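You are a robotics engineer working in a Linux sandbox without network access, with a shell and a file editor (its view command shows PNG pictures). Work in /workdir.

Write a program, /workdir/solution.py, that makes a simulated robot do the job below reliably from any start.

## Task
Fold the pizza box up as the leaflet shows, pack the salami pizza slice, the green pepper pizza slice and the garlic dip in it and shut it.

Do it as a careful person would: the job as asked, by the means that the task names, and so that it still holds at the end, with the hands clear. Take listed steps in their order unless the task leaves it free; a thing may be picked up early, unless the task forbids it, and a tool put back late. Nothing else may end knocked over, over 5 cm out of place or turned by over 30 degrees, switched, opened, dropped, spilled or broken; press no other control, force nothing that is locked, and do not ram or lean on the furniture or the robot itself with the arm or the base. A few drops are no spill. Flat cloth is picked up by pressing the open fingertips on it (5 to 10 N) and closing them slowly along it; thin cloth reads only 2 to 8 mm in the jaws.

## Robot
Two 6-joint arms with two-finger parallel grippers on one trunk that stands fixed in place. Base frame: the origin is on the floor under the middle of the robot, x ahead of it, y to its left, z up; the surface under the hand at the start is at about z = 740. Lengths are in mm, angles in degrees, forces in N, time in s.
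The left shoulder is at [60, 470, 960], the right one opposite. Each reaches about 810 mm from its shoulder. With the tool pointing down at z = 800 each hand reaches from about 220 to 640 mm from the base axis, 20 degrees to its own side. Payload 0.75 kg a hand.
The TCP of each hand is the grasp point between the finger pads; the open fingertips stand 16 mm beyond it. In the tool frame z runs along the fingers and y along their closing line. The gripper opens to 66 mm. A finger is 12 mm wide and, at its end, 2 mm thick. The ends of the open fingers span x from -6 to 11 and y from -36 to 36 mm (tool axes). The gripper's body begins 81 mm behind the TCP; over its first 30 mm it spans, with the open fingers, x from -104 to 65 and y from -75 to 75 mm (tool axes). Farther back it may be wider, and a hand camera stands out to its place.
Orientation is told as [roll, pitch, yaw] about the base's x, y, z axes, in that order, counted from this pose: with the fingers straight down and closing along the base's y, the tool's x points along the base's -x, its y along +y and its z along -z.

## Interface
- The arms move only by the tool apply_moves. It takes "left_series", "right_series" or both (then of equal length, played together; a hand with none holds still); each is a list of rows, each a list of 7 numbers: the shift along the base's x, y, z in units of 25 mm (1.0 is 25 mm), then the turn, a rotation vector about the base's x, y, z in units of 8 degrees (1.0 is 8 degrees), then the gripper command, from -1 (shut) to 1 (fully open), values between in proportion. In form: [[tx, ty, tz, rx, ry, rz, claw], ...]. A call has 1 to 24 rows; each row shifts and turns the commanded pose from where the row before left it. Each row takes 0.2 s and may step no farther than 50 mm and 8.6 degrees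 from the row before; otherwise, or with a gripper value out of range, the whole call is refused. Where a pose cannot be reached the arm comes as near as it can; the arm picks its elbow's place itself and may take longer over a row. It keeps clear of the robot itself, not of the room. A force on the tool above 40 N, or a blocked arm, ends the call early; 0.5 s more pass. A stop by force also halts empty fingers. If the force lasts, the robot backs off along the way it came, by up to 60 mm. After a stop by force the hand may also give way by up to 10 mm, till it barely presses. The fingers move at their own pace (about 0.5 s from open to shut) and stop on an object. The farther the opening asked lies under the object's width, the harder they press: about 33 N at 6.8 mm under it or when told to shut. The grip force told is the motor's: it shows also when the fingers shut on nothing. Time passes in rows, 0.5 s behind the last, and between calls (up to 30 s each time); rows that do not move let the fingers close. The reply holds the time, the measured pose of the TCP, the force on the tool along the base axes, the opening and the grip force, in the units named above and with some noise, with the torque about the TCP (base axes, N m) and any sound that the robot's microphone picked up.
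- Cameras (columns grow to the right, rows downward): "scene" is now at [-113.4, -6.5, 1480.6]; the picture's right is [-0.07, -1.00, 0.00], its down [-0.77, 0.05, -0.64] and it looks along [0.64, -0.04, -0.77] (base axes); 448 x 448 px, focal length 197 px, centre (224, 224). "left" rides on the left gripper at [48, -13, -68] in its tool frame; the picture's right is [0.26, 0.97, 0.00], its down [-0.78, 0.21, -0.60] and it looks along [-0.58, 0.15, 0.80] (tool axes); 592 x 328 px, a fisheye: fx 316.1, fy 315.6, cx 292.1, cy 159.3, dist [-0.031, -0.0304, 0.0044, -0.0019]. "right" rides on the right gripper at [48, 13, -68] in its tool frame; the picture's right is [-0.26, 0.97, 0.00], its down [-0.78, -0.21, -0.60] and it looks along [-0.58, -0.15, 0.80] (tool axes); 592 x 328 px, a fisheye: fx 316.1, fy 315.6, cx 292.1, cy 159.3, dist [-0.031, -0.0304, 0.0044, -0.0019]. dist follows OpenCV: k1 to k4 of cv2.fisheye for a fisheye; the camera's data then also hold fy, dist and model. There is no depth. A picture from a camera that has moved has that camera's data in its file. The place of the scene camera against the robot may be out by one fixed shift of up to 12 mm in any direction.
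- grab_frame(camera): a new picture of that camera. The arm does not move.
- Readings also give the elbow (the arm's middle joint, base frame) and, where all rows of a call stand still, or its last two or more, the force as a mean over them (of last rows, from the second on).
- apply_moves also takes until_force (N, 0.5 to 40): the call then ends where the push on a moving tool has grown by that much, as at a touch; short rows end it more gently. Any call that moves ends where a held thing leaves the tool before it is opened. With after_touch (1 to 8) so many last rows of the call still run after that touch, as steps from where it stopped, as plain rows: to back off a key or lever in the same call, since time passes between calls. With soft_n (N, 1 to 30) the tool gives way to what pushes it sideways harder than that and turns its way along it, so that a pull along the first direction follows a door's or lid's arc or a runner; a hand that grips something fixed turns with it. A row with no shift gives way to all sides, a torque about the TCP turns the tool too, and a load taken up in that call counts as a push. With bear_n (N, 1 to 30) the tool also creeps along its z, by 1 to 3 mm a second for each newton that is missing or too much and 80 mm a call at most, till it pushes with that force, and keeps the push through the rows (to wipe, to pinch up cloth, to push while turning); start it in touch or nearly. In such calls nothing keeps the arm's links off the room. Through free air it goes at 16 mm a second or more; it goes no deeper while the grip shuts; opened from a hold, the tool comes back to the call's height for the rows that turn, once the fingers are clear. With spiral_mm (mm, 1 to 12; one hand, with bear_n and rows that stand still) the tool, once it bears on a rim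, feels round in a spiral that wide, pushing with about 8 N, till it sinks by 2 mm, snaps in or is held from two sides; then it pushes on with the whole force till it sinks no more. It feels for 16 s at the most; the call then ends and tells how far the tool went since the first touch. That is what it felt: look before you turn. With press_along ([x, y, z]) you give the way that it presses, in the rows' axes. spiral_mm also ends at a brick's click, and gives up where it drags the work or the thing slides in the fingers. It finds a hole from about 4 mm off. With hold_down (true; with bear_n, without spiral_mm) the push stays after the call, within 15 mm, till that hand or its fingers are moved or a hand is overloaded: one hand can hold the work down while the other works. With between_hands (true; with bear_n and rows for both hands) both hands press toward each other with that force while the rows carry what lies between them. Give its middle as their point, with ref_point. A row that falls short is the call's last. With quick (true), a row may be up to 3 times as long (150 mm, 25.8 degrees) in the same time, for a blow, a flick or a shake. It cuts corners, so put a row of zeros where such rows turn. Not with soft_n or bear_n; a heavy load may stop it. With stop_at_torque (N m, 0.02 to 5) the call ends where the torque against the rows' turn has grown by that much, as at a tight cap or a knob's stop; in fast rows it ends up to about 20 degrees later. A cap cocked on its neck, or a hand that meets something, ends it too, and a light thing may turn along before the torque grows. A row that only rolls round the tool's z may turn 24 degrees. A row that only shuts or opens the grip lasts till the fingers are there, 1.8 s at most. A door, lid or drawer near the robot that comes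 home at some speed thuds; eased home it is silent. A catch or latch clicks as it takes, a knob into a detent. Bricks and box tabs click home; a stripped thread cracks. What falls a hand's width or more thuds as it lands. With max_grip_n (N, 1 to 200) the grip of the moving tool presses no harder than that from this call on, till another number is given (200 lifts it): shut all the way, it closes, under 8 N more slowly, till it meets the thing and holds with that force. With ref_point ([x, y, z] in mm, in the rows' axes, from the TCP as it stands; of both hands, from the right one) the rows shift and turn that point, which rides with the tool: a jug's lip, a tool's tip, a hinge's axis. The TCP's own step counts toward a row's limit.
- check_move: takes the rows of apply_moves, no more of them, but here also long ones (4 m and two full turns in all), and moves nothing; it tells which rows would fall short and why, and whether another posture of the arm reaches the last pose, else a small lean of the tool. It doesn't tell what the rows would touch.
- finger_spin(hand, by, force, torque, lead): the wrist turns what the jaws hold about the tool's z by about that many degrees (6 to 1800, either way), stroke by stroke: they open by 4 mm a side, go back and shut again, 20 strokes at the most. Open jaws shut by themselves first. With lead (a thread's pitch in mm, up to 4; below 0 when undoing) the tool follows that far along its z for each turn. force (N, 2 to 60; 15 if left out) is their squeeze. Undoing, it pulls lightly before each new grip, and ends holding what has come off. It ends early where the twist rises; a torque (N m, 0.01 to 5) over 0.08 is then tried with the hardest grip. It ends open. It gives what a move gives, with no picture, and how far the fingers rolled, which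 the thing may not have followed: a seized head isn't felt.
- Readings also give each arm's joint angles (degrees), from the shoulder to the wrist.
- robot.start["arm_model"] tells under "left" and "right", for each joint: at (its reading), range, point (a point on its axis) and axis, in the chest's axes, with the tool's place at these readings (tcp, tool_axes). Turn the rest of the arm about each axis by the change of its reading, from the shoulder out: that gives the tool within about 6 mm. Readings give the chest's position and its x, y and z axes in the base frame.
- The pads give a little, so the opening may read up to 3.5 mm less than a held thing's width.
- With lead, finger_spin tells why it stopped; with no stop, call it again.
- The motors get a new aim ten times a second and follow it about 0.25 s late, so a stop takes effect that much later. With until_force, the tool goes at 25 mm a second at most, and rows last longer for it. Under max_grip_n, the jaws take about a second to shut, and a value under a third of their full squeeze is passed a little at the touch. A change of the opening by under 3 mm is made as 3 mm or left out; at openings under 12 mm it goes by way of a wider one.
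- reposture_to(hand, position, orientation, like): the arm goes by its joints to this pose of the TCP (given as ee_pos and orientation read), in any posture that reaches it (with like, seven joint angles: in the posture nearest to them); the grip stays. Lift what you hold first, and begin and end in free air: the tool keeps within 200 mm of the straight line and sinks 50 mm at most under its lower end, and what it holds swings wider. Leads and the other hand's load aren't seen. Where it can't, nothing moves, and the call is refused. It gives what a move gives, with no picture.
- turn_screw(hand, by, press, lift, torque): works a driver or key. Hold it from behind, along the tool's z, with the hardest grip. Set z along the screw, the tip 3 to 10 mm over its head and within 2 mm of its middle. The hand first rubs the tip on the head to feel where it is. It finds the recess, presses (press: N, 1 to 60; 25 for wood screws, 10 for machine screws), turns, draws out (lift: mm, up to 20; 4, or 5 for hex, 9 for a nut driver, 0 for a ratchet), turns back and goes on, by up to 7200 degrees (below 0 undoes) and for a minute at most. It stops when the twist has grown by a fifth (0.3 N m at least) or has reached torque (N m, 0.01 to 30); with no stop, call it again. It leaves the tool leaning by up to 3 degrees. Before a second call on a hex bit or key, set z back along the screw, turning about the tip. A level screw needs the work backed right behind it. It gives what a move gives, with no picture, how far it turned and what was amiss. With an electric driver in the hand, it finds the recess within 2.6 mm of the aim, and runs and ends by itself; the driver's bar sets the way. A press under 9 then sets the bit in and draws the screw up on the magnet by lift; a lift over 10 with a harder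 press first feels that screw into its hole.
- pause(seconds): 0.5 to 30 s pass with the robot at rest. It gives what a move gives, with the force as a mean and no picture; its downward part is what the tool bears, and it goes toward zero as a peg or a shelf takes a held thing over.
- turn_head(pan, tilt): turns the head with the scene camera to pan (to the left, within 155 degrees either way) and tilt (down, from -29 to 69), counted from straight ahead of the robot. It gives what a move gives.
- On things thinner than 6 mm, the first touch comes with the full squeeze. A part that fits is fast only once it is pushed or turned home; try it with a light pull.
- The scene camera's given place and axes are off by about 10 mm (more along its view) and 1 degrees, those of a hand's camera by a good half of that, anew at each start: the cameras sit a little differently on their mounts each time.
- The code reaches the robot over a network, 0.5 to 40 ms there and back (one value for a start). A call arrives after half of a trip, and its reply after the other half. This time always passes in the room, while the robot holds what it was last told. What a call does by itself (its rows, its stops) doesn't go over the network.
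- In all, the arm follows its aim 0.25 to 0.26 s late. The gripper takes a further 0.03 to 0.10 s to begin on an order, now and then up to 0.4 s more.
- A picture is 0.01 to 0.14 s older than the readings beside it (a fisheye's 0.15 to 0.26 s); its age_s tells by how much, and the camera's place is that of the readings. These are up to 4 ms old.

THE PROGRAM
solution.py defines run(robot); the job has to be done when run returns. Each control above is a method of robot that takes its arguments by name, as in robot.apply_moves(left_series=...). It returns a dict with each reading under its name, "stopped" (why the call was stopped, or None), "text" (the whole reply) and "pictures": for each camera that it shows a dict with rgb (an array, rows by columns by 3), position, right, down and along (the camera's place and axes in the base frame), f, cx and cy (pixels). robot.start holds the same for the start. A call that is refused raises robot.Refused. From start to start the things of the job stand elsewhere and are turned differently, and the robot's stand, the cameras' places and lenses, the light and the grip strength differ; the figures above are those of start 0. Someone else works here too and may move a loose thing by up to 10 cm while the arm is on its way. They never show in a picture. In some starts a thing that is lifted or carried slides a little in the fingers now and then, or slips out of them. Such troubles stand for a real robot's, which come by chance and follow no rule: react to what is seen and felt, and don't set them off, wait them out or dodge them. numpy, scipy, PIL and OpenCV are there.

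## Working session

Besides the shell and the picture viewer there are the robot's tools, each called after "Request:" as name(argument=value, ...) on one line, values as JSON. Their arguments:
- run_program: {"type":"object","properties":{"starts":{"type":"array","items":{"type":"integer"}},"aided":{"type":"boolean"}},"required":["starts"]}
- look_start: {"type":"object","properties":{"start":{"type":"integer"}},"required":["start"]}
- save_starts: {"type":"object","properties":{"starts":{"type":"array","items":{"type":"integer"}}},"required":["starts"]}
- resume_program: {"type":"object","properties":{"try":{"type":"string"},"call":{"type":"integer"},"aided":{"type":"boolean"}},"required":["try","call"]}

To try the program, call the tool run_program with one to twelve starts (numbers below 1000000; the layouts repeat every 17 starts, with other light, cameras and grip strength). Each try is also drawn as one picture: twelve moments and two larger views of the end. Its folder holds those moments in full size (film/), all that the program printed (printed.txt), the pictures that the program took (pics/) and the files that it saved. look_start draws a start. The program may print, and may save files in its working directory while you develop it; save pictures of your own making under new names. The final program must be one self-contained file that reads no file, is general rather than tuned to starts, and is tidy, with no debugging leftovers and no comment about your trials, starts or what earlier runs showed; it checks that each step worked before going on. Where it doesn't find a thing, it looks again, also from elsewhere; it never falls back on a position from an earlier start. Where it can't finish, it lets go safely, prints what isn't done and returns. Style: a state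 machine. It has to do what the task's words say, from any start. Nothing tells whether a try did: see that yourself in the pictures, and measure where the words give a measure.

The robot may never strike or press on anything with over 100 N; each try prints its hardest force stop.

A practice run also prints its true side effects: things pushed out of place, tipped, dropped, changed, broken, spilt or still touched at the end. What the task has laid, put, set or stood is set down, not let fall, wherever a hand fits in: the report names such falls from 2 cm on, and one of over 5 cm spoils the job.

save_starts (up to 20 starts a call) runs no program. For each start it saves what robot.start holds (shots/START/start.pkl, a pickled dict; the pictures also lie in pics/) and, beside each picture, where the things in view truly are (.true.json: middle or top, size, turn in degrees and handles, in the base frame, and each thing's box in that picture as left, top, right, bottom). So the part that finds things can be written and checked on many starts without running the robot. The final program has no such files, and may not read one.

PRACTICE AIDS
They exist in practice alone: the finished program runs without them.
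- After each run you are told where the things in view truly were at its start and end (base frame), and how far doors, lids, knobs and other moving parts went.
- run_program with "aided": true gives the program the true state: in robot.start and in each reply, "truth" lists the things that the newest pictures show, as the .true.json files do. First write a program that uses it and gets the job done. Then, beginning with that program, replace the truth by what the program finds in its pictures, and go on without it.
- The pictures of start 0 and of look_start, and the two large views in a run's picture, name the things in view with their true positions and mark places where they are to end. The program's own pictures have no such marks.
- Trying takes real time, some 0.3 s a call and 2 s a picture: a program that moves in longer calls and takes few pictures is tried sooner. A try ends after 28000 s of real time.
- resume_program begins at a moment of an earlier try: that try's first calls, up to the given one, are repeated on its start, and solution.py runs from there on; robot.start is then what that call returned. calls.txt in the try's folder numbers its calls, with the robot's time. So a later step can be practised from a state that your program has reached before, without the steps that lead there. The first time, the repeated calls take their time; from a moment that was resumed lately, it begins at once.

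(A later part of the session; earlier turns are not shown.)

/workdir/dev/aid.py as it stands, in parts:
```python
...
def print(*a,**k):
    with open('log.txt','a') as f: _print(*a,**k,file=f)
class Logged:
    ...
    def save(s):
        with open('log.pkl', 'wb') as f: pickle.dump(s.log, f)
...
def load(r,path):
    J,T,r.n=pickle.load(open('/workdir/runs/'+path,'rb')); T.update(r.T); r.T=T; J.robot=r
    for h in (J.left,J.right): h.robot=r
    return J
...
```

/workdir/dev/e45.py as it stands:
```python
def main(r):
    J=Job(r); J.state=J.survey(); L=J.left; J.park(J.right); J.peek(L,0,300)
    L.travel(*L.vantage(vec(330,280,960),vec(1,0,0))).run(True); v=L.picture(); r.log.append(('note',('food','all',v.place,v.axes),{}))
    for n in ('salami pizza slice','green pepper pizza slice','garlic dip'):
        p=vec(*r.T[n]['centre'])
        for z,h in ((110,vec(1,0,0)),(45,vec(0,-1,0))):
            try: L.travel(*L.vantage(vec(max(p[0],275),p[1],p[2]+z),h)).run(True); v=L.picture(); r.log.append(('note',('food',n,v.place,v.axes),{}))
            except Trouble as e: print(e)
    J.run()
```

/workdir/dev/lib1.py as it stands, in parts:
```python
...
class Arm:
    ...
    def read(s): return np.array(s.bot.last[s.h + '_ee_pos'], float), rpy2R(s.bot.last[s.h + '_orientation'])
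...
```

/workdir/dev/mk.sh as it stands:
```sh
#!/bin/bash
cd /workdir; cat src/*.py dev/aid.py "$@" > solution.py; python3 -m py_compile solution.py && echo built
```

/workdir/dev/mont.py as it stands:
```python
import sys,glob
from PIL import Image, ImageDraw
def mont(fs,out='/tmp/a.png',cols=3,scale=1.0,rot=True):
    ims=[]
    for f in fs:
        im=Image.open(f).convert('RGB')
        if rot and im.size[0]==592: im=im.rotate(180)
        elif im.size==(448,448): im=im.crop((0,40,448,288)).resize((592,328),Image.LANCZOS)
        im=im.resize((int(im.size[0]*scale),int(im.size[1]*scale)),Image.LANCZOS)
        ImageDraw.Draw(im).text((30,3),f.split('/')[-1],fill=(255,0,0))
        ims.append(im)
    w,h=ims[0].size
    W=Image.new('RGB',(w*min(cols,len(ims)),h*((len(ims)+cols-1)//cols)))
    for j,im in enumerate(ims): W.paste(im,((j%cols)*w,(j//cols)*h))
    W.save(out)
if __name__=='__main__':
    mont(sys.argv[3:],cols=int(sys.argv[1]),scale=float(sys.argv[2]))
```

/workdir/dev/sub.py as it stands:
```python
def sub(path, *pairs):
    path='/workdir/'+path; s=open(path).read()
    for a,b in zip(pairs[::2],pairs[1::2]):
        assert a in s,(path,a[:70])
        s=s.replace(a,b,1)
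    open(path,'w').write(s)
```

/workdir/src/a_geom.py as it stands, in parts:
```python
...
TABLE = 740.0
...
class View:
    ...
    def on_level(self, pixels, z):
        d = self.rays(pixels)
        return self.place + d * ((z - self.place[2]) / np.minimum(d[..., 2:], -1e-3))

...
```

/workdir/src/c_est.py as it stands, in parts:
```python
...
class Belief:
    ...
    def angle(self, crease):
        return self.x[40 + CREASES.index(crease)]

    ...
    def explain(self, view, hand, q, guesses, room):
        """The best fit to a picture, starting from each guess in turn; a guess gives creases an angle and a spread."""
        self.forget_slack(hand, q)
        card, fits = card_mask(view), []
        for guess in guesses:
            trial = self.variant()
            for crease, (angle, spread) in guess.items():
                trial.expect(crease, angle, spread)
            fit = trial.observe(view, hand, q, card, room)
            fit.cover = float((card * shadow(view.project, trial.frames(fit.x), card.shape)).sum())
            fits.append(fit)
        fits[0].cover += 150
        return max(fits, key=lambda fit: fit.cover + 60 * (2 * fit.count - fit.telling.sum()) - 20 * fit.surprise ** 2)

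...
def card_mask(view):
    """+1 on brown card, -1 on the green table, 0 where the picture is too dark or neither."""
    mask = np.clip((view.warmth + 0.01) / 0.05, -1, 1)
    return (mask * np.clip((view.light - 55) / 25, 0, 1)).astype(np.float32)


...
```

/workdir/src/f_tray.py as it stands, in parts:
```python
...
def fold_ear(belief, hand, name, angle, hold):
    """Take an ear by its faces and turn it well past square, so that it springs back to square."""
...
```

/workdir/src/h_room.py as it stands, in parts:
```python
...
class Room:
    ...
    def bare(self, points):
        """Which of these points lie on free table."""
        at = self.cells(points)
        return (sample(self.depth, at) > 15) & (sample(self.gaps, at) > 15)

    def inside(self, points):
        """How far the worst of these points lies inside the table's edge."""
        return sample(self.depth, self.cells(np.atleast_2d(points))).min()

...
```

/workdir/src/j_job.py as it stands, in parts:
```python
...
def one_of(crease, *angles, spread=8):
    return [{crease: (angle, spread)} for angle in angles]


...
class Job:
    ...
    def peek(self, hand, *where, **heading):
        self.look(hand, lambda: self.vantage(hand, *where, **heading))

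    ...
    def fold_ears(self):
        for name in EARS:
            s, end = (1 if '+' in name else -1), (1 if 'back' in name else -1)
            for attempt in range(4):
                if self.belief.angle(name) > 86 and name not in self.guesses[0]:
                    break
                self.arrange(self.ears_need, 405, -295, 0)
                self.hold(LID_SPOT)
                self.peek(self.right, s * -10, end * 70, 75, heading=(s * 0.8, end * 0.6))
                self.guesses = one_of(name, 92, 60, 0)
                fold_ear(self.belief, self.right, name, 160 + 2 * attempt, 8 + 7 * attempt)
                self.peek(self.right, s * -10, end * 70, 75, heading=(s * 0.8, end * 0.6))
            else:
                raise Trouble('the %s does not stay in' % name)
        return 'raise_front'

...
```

```bash
cd /workdir; grep -A22 "fold_ears CK 108" /tmp/mock/log.txt | cut -c1-170; python3 - <<'E'
import pickle
from PIL import Image
L=pickle.load(open('/tmp/mock/log.pkl','rb'))
n=0;ims=[]
for name,kw,r in L:
    if name not in('note','start'): n+=1
    if name=='grab_frame' and 108<n<150: ims.append((n,r['pictures'][kw['camera']]['rgb']))
print([i[0] for i in ims])
for k,(n,im) in enumerate(ims[:6]): Image.fromarray(im).save('/tmp/m%d.png'%k)
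E
python3 dev/mont.py 3 0.8 /tmp/m[0-5].png
```

```text
== fold_ears CK 108 t=203 424,-288,741 y-7 t0 si+=85 si-=85
 #111 look r n52 1.00 s0.4 at 425,-288,-7 off 1,-0,-0.0 z-0.3 
  #114 ear p89,-123,33 F0,0,0 w0/0 424,-288,741 y-7 t0 si+=85 si-=85
  #116 turned p77,-56,34 F0,0,0 w0/0 424,-288,741 y-7 t0 si+=85 si-=85
 #120 look r n47 0.98 s0.2 at 425,-288,-7 off 1,0,0.1 z-0.3 fe+=92~2(92)
 #123 look r n25 1.00 s0.2 at 425,-288,-7 off 1,0,-0.0 z-0.3 
  #126 ear p-89,-123,33 F0,0,0 w0/0 424,-288,741 y-7 t0 si+=85 fe+=92 si-=85
  #128 turned p-78,-56,34 F0,0,0 w0/0 424,-288,741 y-7 t0 si+=85 fe+=92 si-=85
 #132 look r n25 1.00 s0.1 at 425,-288,-7 off 1,0,-0.1 z-0.3 fe-=0~8(92)
 #135 look r n24 1.00 s0.1 at 425,-288,-7 off 1,0,0.0 z-0.3 fe-=-0~8(92)
  #138 ear p-89,-123,33 F0,0,0 w0/0 424,-288,741 y-7 t0 si+=85 fe+=92 si-=85 fe-=92
  #140 turned p-79,-55,34 F0,0,0 w0/0 424,-288,741 y-7 t0 si+=85 fe+=92 si-=85 fe-=92
 #144 look r n25 1.00 s0.1 at 425,-288,-7 off 1,0,-0.0 z-0.3 fe-=-0~8(92)
 #147 look r n25 1.00 s0.2 at 425,-287,-7 off 1,1,0.1 z-0.3 fe-=0~8(92)
  #150 ear p-89,-123,33 F0,0,0 w0/0 424,-288,741 y-7 t0 si+=85 fe+=92 si-=85 fe-=92
  #152 turned p-80,-55,34 F0,0,0 w0/0 424,-288,741 y-7 t0 si+=85 fe+=92 si-=85 fe-=92
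 #156 look r n25 1.00 s0.1 at 425,-288,-7 off 1,0,0.1 z-0.3 fe-=-0~8(92)
 #159 look r n25 1.00 s0.2 at 425,-288,-7 off 1,0,0.2 z-0.4 fe-=-0~8(92)
  #162 ear p-89,-123,33 F0,0,0 w0/0 424,-288,741 y-7 t0 si+=85 fe+=92 si-=85 fe-=92
  #164 turned p-81,-55,34 F0,0,0 w0/0 424,-288,741 y-7 t0 si+=85 fe+=92 si-=85 fe-=92
 #168 look r n25 1.00 s0.1 at 425,-288,-7 off 1,0,0.2 z-0.4 fe-=0~8(92)
fold_ears: the front ear- does not stay in
 #177 look r n90 1.00 s0.4 at 425,-288,-7 off 1,-0,0.1 z-0.4 fe-=92~8(92)
[111, 120, 123, 132, 135, 144, 147]
```

View /tmp/a.png

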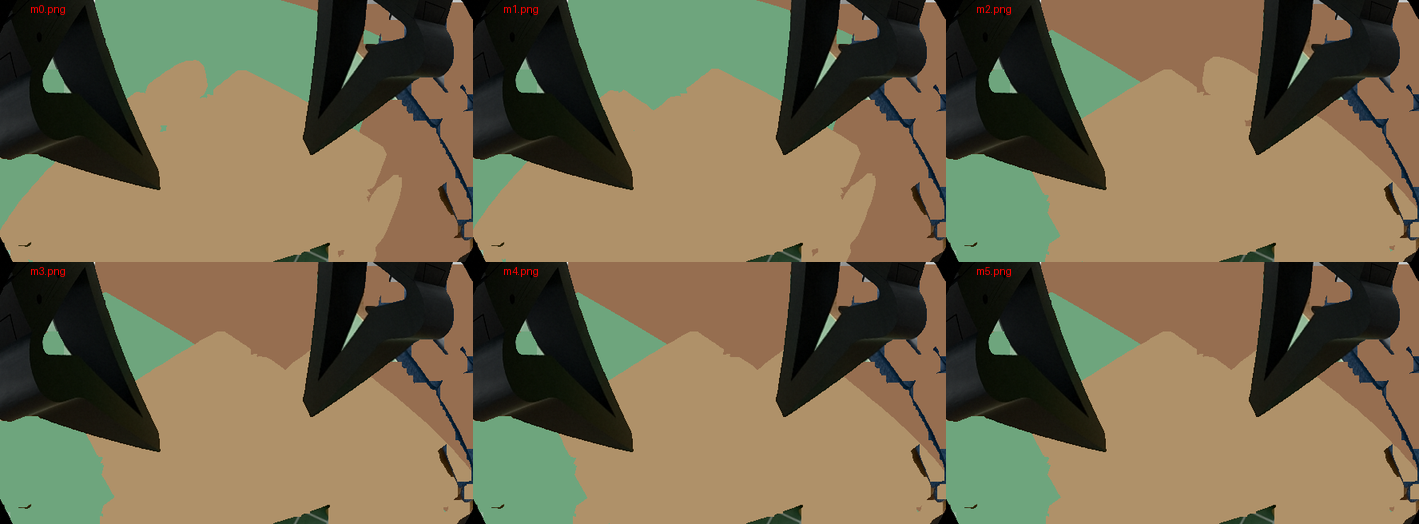

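```bash
cd /workdir; python3 - <<'E'
exec(open('dev/sub.py').read())
sub('src/c_est.py',
"""        card, fits = card_mask(view), []
""","""        card, fits = card_mask(view) * room.backdrop(view), []
""")
sub('src/h_room.py',
"""    def inside(self, points):""","""    def backdrop(self, view):
        \"\"\"Which pixels of a picture have free table behind them.\"\"\"
        pixels = np.dstack(np.meshgrid(np.arange(2, view.width, 4.0), np.arange(2, view.height, 4.0)))
        return cv2.resize(self.bare(view.on_level(pixels, TABLE)).astype(np.float32), (view.width, view.height))

    def inside(self, points):""")
sub('src/j_job.py',
"""                self.peek(self.right, s * -10, end * 70, 75, heading=(s * 0.8, end * 0.6))
                self.guesses = one_of(name, 92, 60, 0)
                fold_ear(self.belief, self.right, name, 160 + 2 * attempt, 8 + 7 * attempt)
                self.peek(self.right, s * -10, end * 70, 75, heading=(s * 0.8, end * 0.6))
""","""                self.peek(self.right, s * -10, end * 70, 75, heading=(s * 0.8, end * 0.6))
                self.guesses = one_of(name, self.belief.angle(name), 60, 92)
                fold_ear(self.belief, self.right, name, 160 + 2 * attempt, 8 + 7 * attempt)
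                self.guesses = one_of(name, 92, 60, 0, spread=6)
                self.peek(self.right, s * -10, end * 70, 75, heading=(s * 0.8, end * 0.6))
                self.guesses = [{}]
""")
E
dev/mk.sh; (time python3 dev/mock.py 0 100000 | grep -v look | cut -c1-150) 2>&1 | tail -30
```

```text
built
== survey CK 0 t=0 539,-265,741 y5 t0 
== fold_sides CK 13 t=19 539,-265,741 y5 t0 
== crease side- CK 13 t=19 539,-265,741 y5 t0 
== crease side+ CK 58 t=105 514,-348,741 y6 t0 si-=85
== fold_ears CK 108 t=203 424,-288,741 y-7 t0 si+=85 si-=85
== raise_front CK 157 t=342 424,-288,741 y-7 t0 si+=85 fe+=92 be+=92 si-=85 fe-=92 be-=92
== roll_front CK 200 t=431 439,-93,741 y166 t0 fr=33 to=33 si+=85 fe+=92 be+=92 si-=85 fe-=92 be-=92
== lock_front CK 212 t=454 439,-93,741 y166 t0 fr=90 to=80 in=100 si+=85 fe+=92 be+=92 si-=85 fe-=92 be-=92
#216 heard: click, click
== crease_lid CK 217 t=469 439,-93,741 y166 t0 fr=90 to=88 in=92 si+=90 fe+=92 be+=92 si-=90 fe-=92 be-=92
== crease wing+ CK 217 t=469 439,-93,741 y166 t0 fr=90 to=88 in=92 si+=90 fe+=92 be+=92 si-=90 fe-=92 be-=92
== crease wing- CK 264 t=544 419,-73,741 y197 t0 fr=90 to=88 in=92 si+=90 fe+=92 be+=92 wi+=89 si-=90 fe-=92 be-=92
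== crease flap CK 313 t=627 424,-23,741 y174 t0 fr=90 to=88 in=92 si+=90 fe+=92 be+=92 wi+=89 si-=90 fe-=92 be-=92 wi-=89
== raise_lid CK 344 t=691 424,-23,741 y174 t0 fr=90 to=88 in=92 fl=105 si+=90 fe+=92 be+=92 wi+=89 si-=90 fe-=92 be-=92 wi-=89
== raise_lid CK 376 t=755 404,17,741 y181 t0 fr=90 to=88 in=92 ba=14 fl=105 si+=90 fe+=92 be+=92 wi+=89 si-=90 fe-=92 be-=92 wi-=89
== pack CK 394 t=798 404,17,741 y181 t0 fr=90 to=88 in=92 ba=42 fl=105 si+=90 fe+=92 be+=92 wi+=89 si-=90 fe-=92 be-=92 wi-=89
== shut CK 394 t=798 404,17,741 y181 t0 fr=90 to=88 in=92 ba=42 fl=105 si+=90 fe+=92 be+=92 wi+=89 si-=90 fe-=92 be-=92 wi-=89
END t=881 real=40 404,17,741 y181 t0 fr=90 to=88 in=92 ba=88 li=90 fl=105 si+=90 fe+=92 be+=92 wi+=89 si-=90 fe-=92 be-=92 wi-=89


real	0m41.208s
user	1m6.511s
sys	0m0.396s
```

```bash
cd /workdir; dev/mk.sh dev/e45.py; (python3 dev/mock.py 2 100000 | grep -v look | cut -c1-150) 2>&1 | tail -22
```

```text
built
== survey CK 0 t=0 264,-195,741 y-5 t0 
== fold_sides CK 38 t=55 264,-195,741 y-5 t0 
== crease side- CK 38 t=55 264,-195,741 y-5 t0 
== crease side+ CK 84 t=146 424,-288,741 y-4 t0 si-=85
== fold_ears CK 116 t=210 424,-288,741 y-4 t0 si+=85 si-=85
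== raise_front CK 165 t=349 424,-288,741 y-4 t0 si+=85 fe+=92 be+=92 si-=85 fe-=92 be-=92
== roll_front CK 209 t=444 379,-73,741 y174 t0 fr=33 to=33 si+=85 fe+=92 be+=92 si-=85 fe-=92 be-=92
== lock_front CK 221 t=466 379,-73,741 y174 t0 fr=90 to=80 in=100 si+=85 fe+=92 be+=92 si-=85 fe-=92 be-=92
#225 heard: click, click
== crease_lid CK 226 t=481 379,-73,741 y174 t0 fr=90 to=88 in=92 si+=90 fe+=92 be+=92 si-=90 fe-=92 be-=92
== crease wing+ CK 226 t=481 379,-73,741 y174 t0 fr=90 to=88 in=92 si+=90 fe+=92 be+=92 si-=90 fe-=92 be-=92
== crease wing- CK 273 t=555 434,-73,741 y181 t0 fr=90 to=88 in=92 si+=90 fe+=92 be+=92 wi+=89 si-=90 fe-=92 be-=92
== crease flap CK 322 t=637 424,-23,741 y174 t0 fr=90 to=88 in=92 si+=90 fe+=92 be+=92 wi+=89 si-=90 fe-=92 be-=92 wi-=89
== raise_lid CK 353 t=701 424,-23,741 y174 t0 fr=90 to=88 in=92 fl=105 si+=90 fe+=92 be+=92 wi+=89 si-=90 fe-=92 be-=92 wi-=89
== raise_lid CK 385 t=764 389,17,741 y181 t0 fr=90 to=88 in=92 ba=14 fl=105 si+=90 fe+=92 be+=92 wi+=89 si-=90 fe-=92 be-=92 wi-=89
== pack CK 403 t=807 389,17,741 y181 t0 fr=90 to=88 in=92 ba=42 fl=105 si+=90 fe+=92 be+=92 wi+=89 si-=90 fe-=92 be-=92 wi-=89
== shut CK 403 t=807 389,17,741 y181 t0 fr=90 to=88 in=92 ba=42 fl=105 si+=90 fe+=92 be+=92 wi+=89 si-=90 fe-=92 be-=92 wi-=89
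END t=890 real=36 389,17,741 y181 t0 fr=90 to=88 in=92 ba=88 li=90 fl=105 si+=90 fe+=92 be+=92 wi+=89 si-=90 fe-=92 be-=92 wi-=89
```

Request:
run_program(starts=[17,19,25,32], aided=true)

```text
start 17: the program ran to its end; ended at 616 s after 374 calls; force stops 0; side effects: none; picture: runs/057_start17/film.png
truly, at the start (base frame, mm): pizza box middle [539.0, -265.0, 741.0], turned 5.0 degrees; salami pizza slice middle [636.0, 243.0, 761.0], turned -90.0 degrees; pizza box inside top [539.0, -264.0, 743.0], turned 5.0 degrees; green pepper pizza slice middle [549.0, 242.0, 761.0], turned 90.0 degrees; garlic dip middle [454.0, 243.0, 764.0], turned -90.0 degrees; pizza box left back ear middle [418.0, -160.0, 741.0], turned to 0.0 degrees (shut 90.0, open 0.0); pizza box left lid wing middle [417.0, -45.0, 741.0], turned to 0.0 degrees (shut 90.0, open 0.0); pizza box left side middle [428.0, -275.0, 741.0], turned to 0.0 degrees (shut 90.0, open 0.0); pizza box back wall middle [528.0, -149.0, 741.0], turned to -0.0 degrees (shut 90.0, open 0.0); pizza box lid middle [518.0, -39.0, 741.0], turned to 0.0 degrees (shut 90.0, open 0.0); pizza box left front ear middle [439.0, -392.0, 741.0], turned to -0.0 degrees (shut 90.0, open 0.0); pizza box lid flap middle [508.0, 67.0, 741.0], turned to 0.0 degrees (shut 90.0, open 0.0); pizza box front wall middle [549.0, -381.0, 741.0], turned to -0.0 degrees (shut 90.0, open 0.0); pizza box right back ear middle [639.0, -140.0, 741.0], turned to 0.0 degrees (shut 90.0, open 0.0); pizza box right lid wing middle [618.0, -26.0, 741.0], turned to 0.0 degrees (shut 90.0, open 0.0); pizza box wall top middle [552.0, -409.0, 741.0], turned to -0.0 degrees (shut 90.0, open 0.0)
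truly, at the end (base frame, mm): pizza box middle [404.0, -261.0, 742.0], turned -6.0 degrees; salami pizza slice middle [636.0, 243.0, 761.0], turned -90.0 degrees; pizza box inside top [404.0, -260.0, 743.0], turned -6.0 degrees; green pepper pizza slice middle [549.0, 242.0, 761.0], turned 90.0 degrees; garlic dip middle [454.0, 243.0, 764.0], turned -90.0 degrees; pizza box inner wall middle [386.0, -432.0, 742.0], turned to -0.0 degrees (shut 90.0, open 0.0); pizza box wall top middle [389.0, -405.0, 742.0], turned to -0.0 degrees (shut 90.0, open 0.0); pizza box left front ear middle [287.0, -359.0, 766.0], turned to -42.5 degrees (shut 90.0, open 0.0); pizza box front wall middle [392.0, -377.0, 742.0], turned to 0.0 degrees (shut 90.0, open 0.0); pizza box right front ear middle [496.0, -381.0, 768.0], turned to -45.2 degrees (shut 90.0, open 0.0); pizza box left side middle [318.0, -252.0, 766.0], turned to 90.3 degrees (shut 90.0, open 0.0); pizza box right side middle [487.0, -270.0, 766.0], turned to 97.3 degrees (shut 90.0, open 0.0); pizza serving board middle [544.0, 243.0, 746.0], turned -90.0 degrees
truly, parts that move: pizza box left back ear turns from 90 (shut) to 0 (open) degrees: 0 at the start, -75.7 to 0 on the way, -43.1 at the end; pizza box left lid wing turns from 90 (shut) to 0 (open) degrees: 0 at the start, 0 to 0.2 on the way, 0.2 at the end; pizza box left side turns from 90 (shut) to 0 (open) degrees: 0 at the start, 0 to 161.4 on the way, 90.3 at the end; pizza box back wall turns from 90 (shut) to 0 (open) degrees: -0 at the start, -0.4 to 0.3 on the way, -0 at the end; pizza box lid turns from 90 (shut) to 0 (open) degrees: 0 at the start, -0.1 to 0.4 on the way, -0 at the end; pizza box left front ear turns from 90 (shut) to 0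 (open) degrees: -0 at the start, -75.3 to -0 on the way, -42.5 at the end; pizza box lid flap turns from 90 (shut) to 0 (open) degrees: 0 at the start, 0 to 0.1 on the way, 0.1 at the end; pizza box front wall turns from 90 (shut) to 0 (open) degrees: -0 at the start, -0 to 0.2 on the way, 0 at the end

start 19: the program ran to its end; ended at 696 s after 398 calls; force stops 1, the hardest at 44 N; side effects: none; picture: runs/057_start19/film.png
truly, at the start (base frame, mm): pizza box middle [264.0, -195.0, 741.0], turned -5.0 degrees; salami pizza slice middle [442.0, 290.0, 761.0], turned -90.0 degrees; pizza box inside top [264.0, -193.0, 743.0], turned -5.0 degrees; green pepper pizza slice middle [355.0, 289.0, 761.0], turned 90.0 degrees; garlic dip middle [260.0, 290.0, 764.0], turned -90.0 degrees; pizza serving board middle [350.0, 290.0, 746.0], turned -90.0 degrees; pizza box lid flap middle [295.0, 138.0, 741.0], turned to 0.0 degrees (shut 90.0, open 0.0); pizza box back wall middle [275.0, -79.0, 741.0], turned to -0.0 degrees (shut 90.0, open 0.0); pizza box right back ear middle [385.0, -90.0, 741.0], turned to 0.0 degrees (shut 90.0, open 0.0); pizza box left back ear middle [164.0, -69.0, 741.0], turned to 0.0 degrees (shut 90.0, open 0.0); pizza box lid middle [285.0, 32.0, 741.0], turned to 0.0 degrees (shut 90.0, open 0.0); pizza box right lid wing middle [386.0, 25.0, 741.0], turned to 0.0 degrees (shut 90.0, open 0.0); pizza box right side middle [375.0, -205.0, 741.0], turned to 0.0 degrees (shut 90.0, open 0.0); pizza box left side middle [153.0, -184.0, 741.0], turned to -0.0 degrees (shut 90.0, open 0.0); pizza box left lid wing middle [185.0, 44.0, 741.0], turned to 0.0 degrees (shut 90.0, open 0.0); pizza box front wall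 middle [253.0, -310.0, 741.0], turned to -0.0 degrees (shut 90.0, open 0.0)
truly, at the end (base frame, mm): pizza box middle [409.0, -294.0, 742.0], turned -1.0 degrees; salami pizza slice middle [442.0, 290.0, 761.0], turned -90.0 degrees; pizza box inside top [409.0, -292.0, 743.0], turned -1.0 degrees; green pepper pizza slice middle [355.0, 289.0, 761.0], turned 90.0 degrees; garlic dip middle [260.0, 290.0, 764.0], turned -90.0 degrees; pizza box left front ear middle [303.0, -402.0, 768.0], turned to -43.5 degrees (shut 90.0, open 0.0); pizza box inner wall middle [406.0, -466.0, 742.0], turned to 0.0 degrees (shut 90.0, open 0.0); pizza box wall top middle [406.0, -438.0, 742.0], turned to 0.0 degrees (shut 90.0, open 0.0); pizza box front wall middle [407.0, -410.0, 742.0], turned to 0.0 degrees (shut 90.0, open 0.0); pizza box left side middle [325.0, -293.0, 766.0], turned to 96.4 degrees (shut 90.0, open 0.0); pizza serving board middle [350.0, 290.0, 746.0], turned -90.0 degrees; pizza box right side middle [492.0, -295.0, 766.0], turned to 97.5 degrees (shut 90.0, open 0.0); pizza box left back ear middle [308.0, -184.0, 768.0], turned to -43.9 degrees (shut 90.0, open 0.0)
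truly, parts that move: pizza box lid flap turns from 90 (shut) to 0 (open) degrees: 0 at the start, 0 to 0.1 on the way, 0.1 at the end; pizza box back wall turns from 90 (shut) to 0 (open) degrees: -0 at the start, -0.1 to 0.1 on the way, 0 at the end; pizza box right back ear turns from 90 (shut) to 0 (open) degrees: 0 at the start, -78.8 to 0.1 on the way, -45.1 at the end; pizza box left back ear turns from 90 (shut) to 0 (open) degrees: 0 at the start, -76.9 to 0 on the way, -43.9 at the end; pizza box lid turns from 90 (shut) to 0 (open) degrees: 0 at the start, -0.2 to 0 on the way, -0 at the end; pizza box right lid wing turns from 90 (shut) to 0 (open) degrees: 0 at the start, 0 to 0.1 on the way, 0.1 at the end; pizza box right side turns from 90 (shut) to 0 (open) degrees: 0 at the start, 0 to 162.8 on the way, 97.5 at the end; pizza box left side turns from 90 (shut) to 0 (open) degrees: -0 at the start, -0 to 161.8 on the way, 96.4 at the end

start 25: the program ran to its end; ended at 707 s after 436 calls; force stops 2, the hardest at 40 N; side effects: none; picture: runs/057_start25/film.png
truly, at the start (base frame, mm): pizza box middle [339.0, -186.0, 741.0], turned 22.0 degrees; salami pizza slice middle [492.0, 290.0, 761.0], turned -90.0 degrees; pizza box inside top [338.0, -185.0, 743.0], turned 22.0 degrees; green pepper pizza slice middle [405.0, 289.0, 761.0], turned 90.0 degrees; garlic dip middle [310.0, 290.0, 764.0], turned -90.0 degrees; pizza box back wall middle [295.0, -79.0, 741.0], turned to -0.0 degrees (shut 90.0, open 0.0); pizza serving board middle [400.0, 290.0, 746.0], turned -90.0 degrees; pizza box lid middle [253.0, 24.0, 741.0], turned to -0.0 degrees (shut 90.0, open 0.0); pizza box left back ear middle [192.0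, -121.0, 741.0], turned to 0.0 degrees (shut 90.0, open 0.0); pizza box right back ear middle [398.0, -37.0, 741.0], turned to 0.0 degrees (shut 90.0, open 0.0); pizza box left lid wing middle [158.0, -11.0, 741.0], turned to 0.0 degrees (shut 90.0, open 0.0); pizza box right lid wing middle [345.0, 65.0, 741.0], turned to 0.0 degrees (shut 90.0, open 0.0); pizza box left side middle [236.0, -228.0, 741.0], turned to 0.0 degrees (shut 90.0, open 0.0); pizza box right side middle [442.0, -145.0, 741.0], turned to -0.0 degrees (shut 90.0, open 0.0); pizza box lid flap middle [213.0, 123.0, 741.0], turned to 0.0 degrees (shut 90.0, open 0.0); pizza box front wall middle [383.0, -294.0, 741.0], turned to -0.0 degrees (shut 90.0, open 0.0)
truly, at the end (base frame, mm): pizza box middle [395.0, -227.0, 742.0], turned 0.0 degrees; salami pizza slice middle [492.0, 290.0, 761.0], turned -90.0 degrees; pizza box inside top [395.0, -225.0, 743.0], turned 0.0 degrees; green pepper pizza slice middle [405.0, 289.0, 761.0], turned 90.0 degrees; garlic dip middle [310.0, 290.0, 764.0], turned -90.0 degrees; pizza box inner wall middle [395.0, -399.0, 742.0], turned to 0.5 degrees (shut 90.0, open 0.0); pizza box left front ear middle [303.0, -345.0, 766.0], turned to -0.9 degrees (shut 90.0, open 0.0); pizza box wall top middle [395.0, -371.0, 742.0], turned to 0.0 degrees (shut 90.0, open 0.0); pizza box front wall middle [395.0, -343.0, 742.0], turned to -0.0 degrees (shut 90.0, open 0.0); pizza box right front ear middle [499.0, -336.0, 768.0], turned to -45.1 degrees (shut 90.0, open 0.0); pizza serving board middle [400.0, 290.0, 746.0], turned -90.0 degrees; pizza box left side middle [304.0, -227.0, 766.0], turned to 79.3 degrees (shut 90.0, open 0.0); pizza box right side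 middle [478.0, -227.0, 766.0], turned to 97.2 degrees (shut 90.0, open 0.0)
truly, parts that move: pizza box back wall turns from 90 (shut) to 0 (open) degrees: -0 at the start, -0.1 to 0.2 on the way, -0 at the end; pizza box lid turns from 90 (shut) to 0 (open) degrees: -0 at the start, -0.2 to 0.2 on the way, -0 at the end; pizza box left back ear turns from 90 (shut) to 0 (open) degrees: 0 at the start, -10.2 to 0 on the way, -0.9 at the end; pizza box right back ear turns from 90 (shut) to 0 (open) degrees: 0 at the start, -78.8 to 0.3 on the way, -45.2 at the end; pizza box left lid wing turns from 90 (shut) to 0 (open) degrees: 0 at the start, 0 to 0.1 on the way, 0.1 at the end; pizza box right lid wing turns from 90 (shut) to 0 (open) degrees: 0 at the start, 0 to 0.1 on the way, 0.1 at the end; pizza box left side turns from 90 (shut) to 0 (open) degrees: 0 at the start, 0 to 141.2 on the way, 79.3 at the end; pizza box right side turns from 90 (shut) to 0 (open) degrees: -0 at the start, -0 to 162.8 on the way, 97.2 at the end

start 32: the program ran to its end; ended at 459 s after 279 calls; force stops 1, the hardest at 40 N; side effects: none; picture: runs/057_start32/film.png
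truly, at the start (base frame, mm): pizza box middle [409.0, -217.0, 741.0], turned -8.0 degrees; salami pizza slice middle [542.0, 240.0, 761.0], turned -90.0 degrees; pizza box inside top [409.0, -216.0, 743.0], turned -8.0 degrees; green pepper pizza slice middle [455.0, 239.0, 761.0], turned 90.0 degrees; garlic dip middle [360.0, 240.0, 764.0], turned -90.0 degrees; pizza serving board middle [450.0, 240.0, 746.0], turned -90.0 degrees; pizza box left back ear middle [316.0, -86.0, 741.0], turned to 0.0 degrees (shut 90.0, open 0.0); pizza box lid flap middle [458.0, 113.0, 741.0], turned to 0.0 degrees (shut 90.0, open 0.0); pizza box left side middle [299.0, -201.0, 741.0], turned to 0.0 degrees (shut 90.0, open 0.0); pizza box left lid wing middle [343.0, 26.0, 741.0], turned to 0.0 degrees (shut 90.0, open 0.0); pizza box back wall middle [426.0, -102.0, 741.0], turned to -0.0 degrees (shut 90.0, open 0.0); pizza box lid middle [442.0, 7.0, 741.0], turned to 0.0 degrees (shut 90.0, open 0.0); pizza box left front ear middle [282.0, -317.0, 741.0], turned to -0.0 degrees (shut 90.0, open 0.0); pizza box right lid wing middle [543.0, -4.0, 741.0], turned to 0.0 degrees (shut 90.0, open 0.0); pizza box right back ear middle [536.0, -119.0, 741.0], turned to 0.0 degrees (shut 90.0, open 0.0); pizza box front wall middle [392.0, -332.0, 741.0], turned to -0.0 degrees (shut 90.0, open 0.0)
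truly, at the end (base frame, mm): pizza box middle [387.0, -227.0, 742.0], turned -2.0 degrees; salami pizza slice middle [542.0, 240.0, 761.0], turned -90.0 degrees; pizza box inside top [387.0, -226.0, 743.0], turned -2.0 degrees; green pepper pizza slice middle [455.0, 239.0, 761.0], turned 90.0 degrees; garlic dip middle [360.0, 240.0, 764.0], turned -90.0 degrees; pizza box inner wall middle [380.0, -399.0, 742.0], turned to 0.0 degrees (shut 90.0, open 0.0); pizza box left front ear middle [290.0, -341.0, 765.0], turned to 1.2 degrees (shut 90.0, open 0.0); pizza box wall top middle [381.0, -371.0, 741.0], turned to 0.0 degrees (shut 90.0, open 0.0); pizza box front wall middle [382.0, -343.0, 742.0], turned to -0.0 degrees (shut 90.0, open 0.0); pizza box right front ear middle [487.0, -340.0, 768.0], turned to -45.1 degrees (shut 90.0, open 0.0); pizza box left side middle [293.0, -224.0, 765.0], turned to 74.1 degrees (shut 90.0, open 0.0); pizza serving board middle [450.0, 240.0, 746.0], turned -90.0 degrees; pizza box right side middle [470.0, -230.0, 766.0], turned to 97.1 degrees (shut 90.0, open 0.0)
truly, parts that move: pizza box left back ear turns from 90 (shut) to 0 (open) degrees: 0 at the start, -9.4 to 0 on the way, -0.7 at the end; pizza box lid flap turns from 90 (shut) to 0 (open) degrees: 0 at the start, 0 to 0.2 on the way, 0.2 at the end; pizza box left side turns from 90 (shut) to 0 (open) degrees: 0 at the start, 0 to 140.9 on the way, 74.1 at the end; pizza box left lid wing turns from 90 (shut) to 0 (open) degrees: 0 at the start, 0 to 0.3 on the way, 0.3 at the end; pizza box back wall turns from 90 (shut) to 0 (open) degrees: -0 at the start, -0.1 to -0 on the way, -0 at the end; pizza box lid turns from 90 (shut) to 0 (open) degrees: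 0 at the start, 0 to 0.2 on the way, 0 at the end; pizza box left front ear turns from 90 (shut) to 0 (open) degrees: -0 at the start, -9.3 to 2.5 on the way, 1.2 at the end; pizza box right lid wing turns from 90 (shut) to 0 (open) degrees: 0 at the start, 0 to 0.2 on the way, 0.2 at the end
```

```bash
cd /workdir; for s in 17 19 25 32; do echo "#### $s"; grep -v "^  #" runs/057_start$s/log.txt | cut -c1-150 | head -44; done; tail -qn1 runs/057_start*/log.txt | cut -c1-40
```

```text
#### 17
== survey CK 0 t=0 539,-265,741 y5 t0 
 #7 look r n135 1.00 s1.1 at 541,-270,6 off 2,-5,0.8 z0.1 
 #10 look r n89 0.95 s1.0 at 541,-272,6 off 2,-7,1.1 z0.0 
 #13 look r n104 1.00 s0.5 at 541,-271,6 off 2,-6,0.6 z0.0 
 #17 look l n128 1.00 s0.7 at 541,-268,6 off 2,-3,1.1 z0.1 
== fold_sides CK 38 t=56 539,-265,741 y5 t0 
== crease side- CK 38 t=56 539,-265,741 y5 t0 
 #42 look r n81 0.99 s0.5 at 540,-268,6 off 1,-3,1.0 z0.1 
 #48 look r n62 0.83 s3.7 at 519,-316,5 off -2,-6,0.7 z0.0 
 #51 look r n83 1.00 s0.5 at 520,-316,5 off -1,-6,0.6 z0.0 
 #54 look l n129 0.99 s1.2 at 521,-313,4 off -0,-3,-0.1 z0.1 
 #59 look r n115 1.00 s1.1 at 521,-311,4 off -0,-1,-0.2 z-0.0 
 #69 look r n84 0.90 s5.5 at 528,-311,5 off -10,-5,-1.8 z0.1 si-=39~2(23)
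 #74 look r n78 0.94 s3.1 at 533,-307,7 off -3,-5,0.1 z0.2 si-=38~2(23)
 #80 look r n75 0.94 s2.4 at 520,-328,7 off -2,-4,-0.2 z0.2 si-=38~2(23)
 #83 look l n114 0.96 s1.4 at 521,-325,7 off -1,-1,-0.2 z0.2 si-=37~2(23)
 #88 look r n91 0.94 s1.5 at 519,-325,6 off -3,-1,-0.6 z0.3 si-=36~1(23)
#93 STOP stopped in row 10 (right hand): the held thing left the tool; the commanded pose is now th
 #97 look r n72 1.00 s1.9 at 521,-325,7 off -6,-2,-1.3 z0.3 si-=63~1(57)
 #107 look r n15 0.15 s3.5 at 524,-325,5 off -65,-20,-9.7 z0.3 si-=92~8(43)
 #107 look r n81 0.75 s3.5 at 584,-306,15 off -5,-1,-0.1 z0.4 si-=70~8(43)
fold_sides: the box does not look as it should
 #116 look r n111 0.93 s1.0 at 590,-309,16 off 2,-4,-0.2 z0.4 si-=70~8(43)
== fold_sides CK 116 t=188 588,-305,742 y16 t0 si-=43
== crease side- CK 116 t=188 588,-305,742 y16 t0 si-=43
 #119 look l n119 0.97 s1.7 at 587,-306,15 off -1,-1,-0.6 z0.6 si-=70~8(43)
 #124 look r n100 0.98 s2.7 at 586,-306,15 off -2,-1,-0.7 z0.6 si-=49~2(43)
 #129 look r n95 0.92 s1.4 at 587,-305,16 off 1,-4,-0.0 z0.7 
 #135 look r n83 0.93 s2.8 at 528,-337,11 off -0,-5,0.9 z0.6 
 #138 look r n90 0.93 s0.5 at 528,-337,11 off 0,-5,0.8 z0.6 
 #143 look r n87 0.98 s1.2 at 517,-342,10 off 0,-6,0.3 z0.6 
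 #146 look l n129 1.00 s1.7 at 515,-337,10 off -2,-1,0.0 z0.6 
 #152 look r n80 1.00 s0.6 at 514,-338,10 off -3,-1,-0.2 z0.7 
 #162 look r n63 1.00 s0.8 at 515,-336,10 off -2,1,-0.4 z0.7 si-=72~1(69)
 #173 look r n73 0.80 s0.9 at 516,-337,10 off -4,-1,-0.1 z0.8 si-=92~8(97) fe-=-0~0(-43) be-=0~0(-43)
 #176 look r n74 0.82 s0.3 at 516,-337,10 off -4,-1,-0.1 z0.8 si-=92~2(97) fe-=-0~0(-43) be-=0~0(-43)
== crease side+ CK 176 t=290 520,-336,741 y10 t0 si-=97 fe-=-43 be-=-43
 #181 look r n86 0.96 s1.4 at 517,-335,11 off -1,-3,-0.3 z0.8 fe-=-0~0(-43) be-=0~0(-43)
 #189 look r n97 0.99 s0.9 at 419,-284,-9 off -3,-2,0.5 z0.8 fe-=-0~0(-43) be-=0~0(-43)
 #192 look l n65 1.00 s0.4 at 420,-283,-9 off -2,-1,0.4 z0.8 fe-=-0~0(-43) be-=0~0(-43)
 #198 look r n87 1.00 s0.7 at 421,-283,-8 off -1,-1,0.5 z0.9 
 #208 look r n85 1.00 s2.4 at 418,-281,-9 off 2,1,-0.2 z0.9 si+=-0~2(4)
 #221 look r n68 0.89 s3.4 at 413,-280,-10 off 7,-0,0.7 z0.9 si+=41~2(24)
 #230 look r n55 0.73 s3.1 at 409,-279,-11 off 17,-1,2.8 z0.9 si+=56~2(35)
#### 19
== survey CK 0 t=0 264,-195,741 y-5 t0 
 #7 look r n96 1.00 s0.9 at 259,-191,-4 off -5,4,1.0 z0.1 
 #10 look r n59 0.97 s0.4 at 258,-191,-4 off -6,4,0.7 z0.1 
 #13 look r n78 0.99 s0.9 at 259,-192,-5 off -5,3,0.0 z-0.0 
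 #17 look l n104 1.00 s1.7 at 259,-195,-5 off -5,0,-0.4 z0.0 
== fold_sides CK 38 t=53 264,-195,741 y-5 t0 
== crease side- CK 38 t=53 264,-195,741 y-5 t0 
 #42 look r n69 1.00 s0.5 at 259,-194,-5 off -5,1,-0.4 z-0.0 
 #47 look r n0 0.00 s0.0 at 420,-285,-5 off 37,-28,-4.4 z-0.0 
 #47 look r n57 0.95 s2.4 at 380,-256,-1 off -3,1,0.3 z-0.0 
 #50 look r n112 1.00 s0.7 at 380,-257,-0 off -3,-0,0.6 z-0.0 
 #53 look l n146 1.00 s0.6 at 379,-256,-0 off -4,1,0.5 z-0.1 
 #59 look r n105 0.99 s0.8 at 379,-255,-1 off -4,2,0.2 z-0.2 
#65 STOP stopped in row 6 (right hand): the held thing left the tool; the commanded pose is now the
 #69 look r n82 0.96 s1.9 at 382,-256,-0 off -7,0,-0.2 z-0.2 si-=32~2(25)
 #80 look r n86 1.00 s2.2 at 386,-255,-0 off -9,1,-1.1 z-0.2 si-=71~1(68)
 #88 look r n15 0.16 s3.4 at 389,-255,-2 off -54,-4,-8.6 z-0.2 si-=92~8(68)
 #88 look r n87 0.99 s2.6 at 433,-249,6 off -10,2,-0.9 z-0.2 si-=71~2(68)
 #91 look r n109 1.00 s1.5 at 435,-251,6 off -8,0,-0.6 z-0.1 
 #103 look r n0 0.00 s0.4 at 435,-250,6 off -49,-6,-1.6 z-0.1 si-=92~8(68)
 #103 look r n77 1.00 s3.3 at 475,-243,7 off -9,1,-0.5 z-0.1 si-=71~1(68)
 #106 look r n83 1.00 s1.2 at 476,-244,8 off -8,0,-0.3 z-0.1 
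 #110 look r n42 0.98 s0.6 at 476,-244,8 off -8,0,-0.0 z-0.0 
 #118 look r n75 1.00 s0.5 at 418,-284,-0 off -8,1,-0.2 z-0.0 
 #121 look l n126 1.00 s0.5 at 419,-283,-0 off -7,2,-0.3 z-0.0 
 #127 look r n94 0.99 s1.1 at 418,-283,-1 off -8,2,-0.8 z0.0 
#131 STOP stopped in row 15 (right hand): the force on the tool passed its limit at 44 N (the readin
 #137 look r n97 1.00 s1.8 at 419,-284,-1 off -9,1,-1.6 z0.0 si-=80~1(76)
== crease side+ CK 137 t=267 428,-285,742 y1 t0 si-=76
 #140 look r n73 1.00 s1.3 at 421,-283,-0 off -7,2,-1.0 z0.0 
 #151 look r n72 1.00 s3.3 at 417,-282,-1 off -3,4,-0.1 z0.0 si+=-2~2(4)
 #162 look r n53 0.67 s2.6 at 414,-281,-1 off 7,4,1.8 z0.0 si+=-5~3(8)
 #162 look r n82 1.00 s0.9 at 404,-281,-3 off -3,4,-0.2 z0.0 si+=6~3(8)
 #173 look r n41 0.55 s1.9 at 401,-279,-3 off 10,4,2.2 z0.0 si+=4~3(13)
 #173 look r n73 0.97 s1.9 at 387,-281,-5 off -4,2,-0.4 z0.0 si+=15~3(13)
 #182 look r n46 0.70 s3.2 at 382,-280,-5 off 10,-1,1.8 z0.0 si+=51~2(21)
 #182 look r n75 0.99 s1.0 at 369,-278,-7 off -3,1,-0.4 z0.0 si+=22~2(21)
 #191 look r n45 0.68 s3.0 at 365,-276,-7 off 12,-1,2.0 z0.0 si+=58~2(31)
 #191 look r n71 0.97 s1.8 at 349,-277,-10 off -4,-2,-0.6 z0.0 si+=34~3(31)
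 #206 look r n62 0.87 s3.5 at 345,-270,-10 off 9,1,1.8 z0.0 si+=79~2(70)
 #216 look r n10 0.14 s1.0 at 344,-269,-10 off 45,-14,3.8 z0.0 si+=92~8(70)
 #216 look r n77 1.00 s2.5 at 300,-251,-14 off 1,4,-0.3 z-0.0 si+=74~1(70)
 #219 look r n80 1.00 s0.9 at 298,-253,-14 off -1,2,-0.4 z-0.0 
 #223 look r n95 0.96 s1.1 at 297,-252,-14 off -3,3,-0.3 z-0.0 
#### 25
== survey CK 0 t=0 339,-186,741 y22 t0 
 #7 look r n96 1.00 s1.0 at 335,-185,22 off -4,1,0.1 z-0.0 
 #10 look r n84 0.95 s1.3 at 336,-189,23 off -3,-3,0.6 z-0.0 
 #13 look r n53 1.00 s0.5 at 336,-189,22 off -3,-3,0.4 z-0.0 
 #17 look l n77 1.00 s0.6 at 336,-188,22 off -3,-2,-0.2 z-0.0 
== fold_sides CK 38 t=57 339,-186,741 y22 t0 
== crease side- CK 38 t=57 339,-186,741 y22 t0 
 #42 look r n74 1.00 s0.8 at 334,-188,22 off -5,-2,-0.2 z-0.0 
 #47 look r n36 0.49 s1.1 at 427,-268,23 off 9,-26,-1.2 z-0.0 
 #47 look r n51 0.82 s1.4 at 415,-242,24 off -3,-0,-0.5 z-0.0 
 #50 look r n69 0.93 s0.5 at 414,-243,24 off -4,-1,-0.2 z-0.0 
 #53 look l n106 0.98 s0.9 at 415,-244,23 off -3,-2,-0.6 z0.0 
 #58 look r n79 0.99 s0.9 at 416,-242,23 off -2,-0,-0.8 z-0.1 
 #68 look r n75 0.99 s3.2 at 421,-240,24 off -3,-1,-1.0 z-0.1 si-=-1~2(0)
 #78 look r n76 0.99 s3.8 at 427,-237,25 off -4,-1,-0.9 z-0.1 si-=-1~2(1)
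 #89 look r n72 1.00 s0.7 at 427,-236,25 off -4,-0,-0.6 z-0.0 si-=0~2(0)
 #100 look r n74 0.99 s0.6 at 427,-236,25 off -4,0,-0.5 z-0.0 si-=-0~2(0)
 #111 look r n75 0.96 s4.1 at 435,-232,27 off -3,-0,-1.4 z-0.0 si-=-2~2(0)
 #121 look r n74 0.95 s3.8 at 441,-229,28 off -4,-1,-1.1 z0.0 si-=-3~2(0)
 #131 look r n77 0.93 s3.9 at 447,-225,29 off -4,-1,-0.8 z0.1 si-=-3~2(0)
 #142 look r n70 0.96 s2.7 at 451,-224,30 off -7,-4,-1.6 z0.1 si-=35~2(24)
fold_sides: the side- does not stay up
 #160 look r n79 0.92 s0.5 at 450,-211,32 off -2,-2,-0.4 z0.1 si-=70~8(70)
== fold_sides CK 160 t=222 452,-209,741 y32 t0 si-=70
== crease side- CK 160 t=222 452,-209,741 y32 t0 si-=70
 #163 look l n121 0.99 s0.4 at 450,-210,32 off -2,-1,-0.5 z0.1 si-=70~2(70)
 #168 look r n72 0.97 s0.7 at 450,-209,31 off -2,-0,-0.5 z0.1 
 #172 look r n69 0.92 s1.0 at 451,-209,32 off -0,-3,-0.2 z0.3 
 #180 look r n80 1.00 s1.0 at 416,-285,-0 off -4,-1,-0.5 z0.3 
 #183 look l n113 0.99 s0.7 at 416,-284,-0 off -4,-0,-0.4 z0.3 
 #189 look r n105 0.98 s0.7 at 417,-283,-1 off -3,1,-0.6 z0.3 
#193 STOP stopped in row 14 (right hand): the force on the tool passed its limit at 40 N (the readin
 #199 look r n103 1.00 s1.8 at 418,-284,-0 off -6,0,-1.3 z0.3 si-=80~1(77)
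== crease side+ CK 199 t=304 424,-284,742 y1 t0 si-=77
 #202 look r n93 0.99 s1.6 at 422,-283,0 off -2,2,-0.7 z0.2 
 #213 look r n87 0.93 s4.7 at 417,-281,-1 off 6,4,0.4 z0.1 si+=-15~2(0)
 #226 look r n48 0.55 s2.5 at 413,-282,-1 off 20,4,3.5 z0.1 si+=28~8(0)
 #226 look r n93 1.00 s1.4 at 395,-283,-4 off 2,3,-0.0 z0.1 si+=-1~3(0)
 #229 look r n95 0.99 s0.5 at 396,-282,-4 off 3,4,0.0 z0.1 
 #240 look r n86 0.91 s4.2 at 389,-280,-5 off 7,5,0.2 z0.1 si+=-10~3(6)
 #251 look r n54 0.57 s3.2 at 385,-278,-4 off 21,4,2.9 z0.1 si+=6~3(26)
 #251 look r n82 0.96 s1.3 at 368,-280,-7 off 4,2,-0.2 z0.1 si+=31~3(26)
 #254 look r n86 0.98 s0.7 at 366,-281,-7 off 2,1,-0.4 z0.1 
 #267 look r n56 0.69 s4.1 at 361,-279,-6 off 19,-0,2.7 z0.2 si+=61~2(37)
#### 32
== survey CK 0 t=0 409,-217,741 y-8 t0 
 #7 look r n132 1.00 s1.3 at 412,-220,-7 off 3,-3,0.8 z0.1 
 #10 look r n78 0.95 s1.2 at 412,-222,-7 off 3,-5,1.2 z0.0 
 #13 look r n97 1.00 s0.7 at 413,-221,-7 off 4,-4,0.6 z-0.0 
 #17 look l n108 1.00 s0.7 at 413,-221,-7 off 4,-4,0.6 z-0.0 
== fold_sides CK 38 t=56 409,-217,741 y-8 t0 
== crease side- CK 38 t=56 409,-217,741 y-8 t0 
 #42 look r n130 0.99 s1.0 at 413,-219,-8 off 4,-2,0.4 z-0.0 
 #47 look r n46 0.48 s1.1 at 415,-278,-7 off -0,-22,0.6 z0.0 
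 #47 look r n91 1.00 s1.3 at 419,-257,-7 off 4,-1,0.7 z0.0 
 #50 look r n127 1.00 s0.4 at 419,-257,-7 off 4,-1,0.6 z0.0 
 #53 look l n102 1.00 s0.7 at 419,-257,-8 off 4,-1,0.4 z-0.0 
 #58 look r n95 1.00 s1.1 at 419,-256,-8 off 4,0,0.2 z-0.2 
 #68 look r n76 0.94 s4.0 at 425,-258,-7 off -2,-1,-0.7 z-0.1 si-=34~2(24)
 #84 look r n73 0.99 s1.0 at 426,-257,-6 off -1,-0,-0.5 z-0.1 si-=69~1(66)
#89 STOP stopped in row 15 (right hand): the force on the tool passed its limit at 40 N (the readin
 #95 look r n93 1.00 s2.3 at 428,-257,-6 off -4,1,-0.9 z-0.1 si-=80~1(75)
== crease side+ CK 95 t=145 432,-258,742 y-5 t0 si-=75
 #98 look r n85 0.99 s1.5 at 431,-258,-6 off -1,0,-0.5 z-0.1 
 #109 look r n50 0.60 s2.6 at 428,-256,-6 off 13,-0,2.5 z-0.1 si+=-8~3(4)
 #109 look r n85 0.99 s1.0 at 417,-254,-8 off 2,2,0.1 z-0.0 si+=1~3(4)
 #122 look r n33 0.41 s2.7 at 413,-252,-7 off 23,-0,3.7 z-0.0 si+=3~4(14)
 #122 look r n80 1.00 s1.5 at 393,-249,-11 off 3,3,-0.3 z-0.0 si+=9~3(14)
 #125 look r n82 1.00 s0.4 at 394,-249,-11 off 4,3,-0.2 z-0.0 
 #136 look r n45 0.58 s1.7 at 391,-247,-11 off 11,3,1.2 z-0.0 si+=28~8(34)
 #136 look r n74 0.99 s1.2 at 382,-250,-12 off 2,0,-0.3 z-0.0 si+=35~3(34)
 #152 look r n71 1.00 s2.5 at 379,-246,-13 off 10,4,1.2 z-0.0 si+=74~1(69)
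 #163 look r n11 0.16 s2.8 at 376,-246,-11 off 60,-18,9.5 z0.0 si+=92~8(69)
 #163 look r n78 1.00 s3.9 at 326,-226,-21 off 10,2,0.5 z0.0 si+=74~2(69)
 #166 look r n72 1.00 s1.0 at 324,-226,-21 off 7,2,0.0 z0.0 
 #170 look r n89 1.00 s0.7 at 323,-228,-21 off 6,0,0.1 z-0.0 
 #178 look r n88 0.94 s0.9 at 420,-287,-8 off 5,-1,0.8 z-0.0 
 #181 look l n68 0.92 s0.9 at 419,-287,-8 off 4,-1,1.0 z-0.0 
 #189 look r n73 0.99 s0.5 at 421,-286,-8 off 6,0,1.1 z-0.1 
 #200 look r n72 0.94 s2.0 at 419,-285,-9 off 9,1,1.4 z-0.0 si+=101~1(98) fe+=0~0(-45) be+=-0~0(-45)
== fold_ears CK 200 t=325 410,-286,742 y-10 t0 si+=98 fe+=-45 be+=-45 si-=74
 #203 look r n44 0.61 s1.7 at 416,-286,-9 off 6,-0,0.7 z-0.1 fe+=0~0(-45)
 #203 look r n47 0.65 s1.3 at 416,-288,-10 off 6,-2,0.4 z-0.2 fe+=0~0(-45)
fold_ears: the box does not look as it should
 #212 look r n89 0.81 s2.2 at 410,-275,-8 off 4,-1,0.4 z-0.0 fe+=0~0(-45) be+=-0~0(-45)
== fold_ears CK 212 t=347 406,-274,742 y-8 t0 si+=97 fe+=-45 be+=-45 si-=74
 #215 look l n75 0.85 s1.2 at 408,-273,-8 off 2,1,0.3 z-0.0 fe+=0~0(-45) be+=-0~0(-45)
 #221 look r n46 0.65 s1.4 at 409,-275,-7 off 3,-1,0.6 z-0.3 fe+=0~0(-45)
 #221 look r n47 0.66 s1.0 at 410,-275,-8 off 4,-1,0.5 z-0.3 fe+=0~0(-45)
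END t=616 real=840 404,-261,742 y-6 t0 s
END t=696 real=1023 409,-294,742 y-1 t0 
END t=707 real=1041 395,-227,742 y0 t0 s
END t=459 real=660 387,-227,742 y-2 t0 s
```

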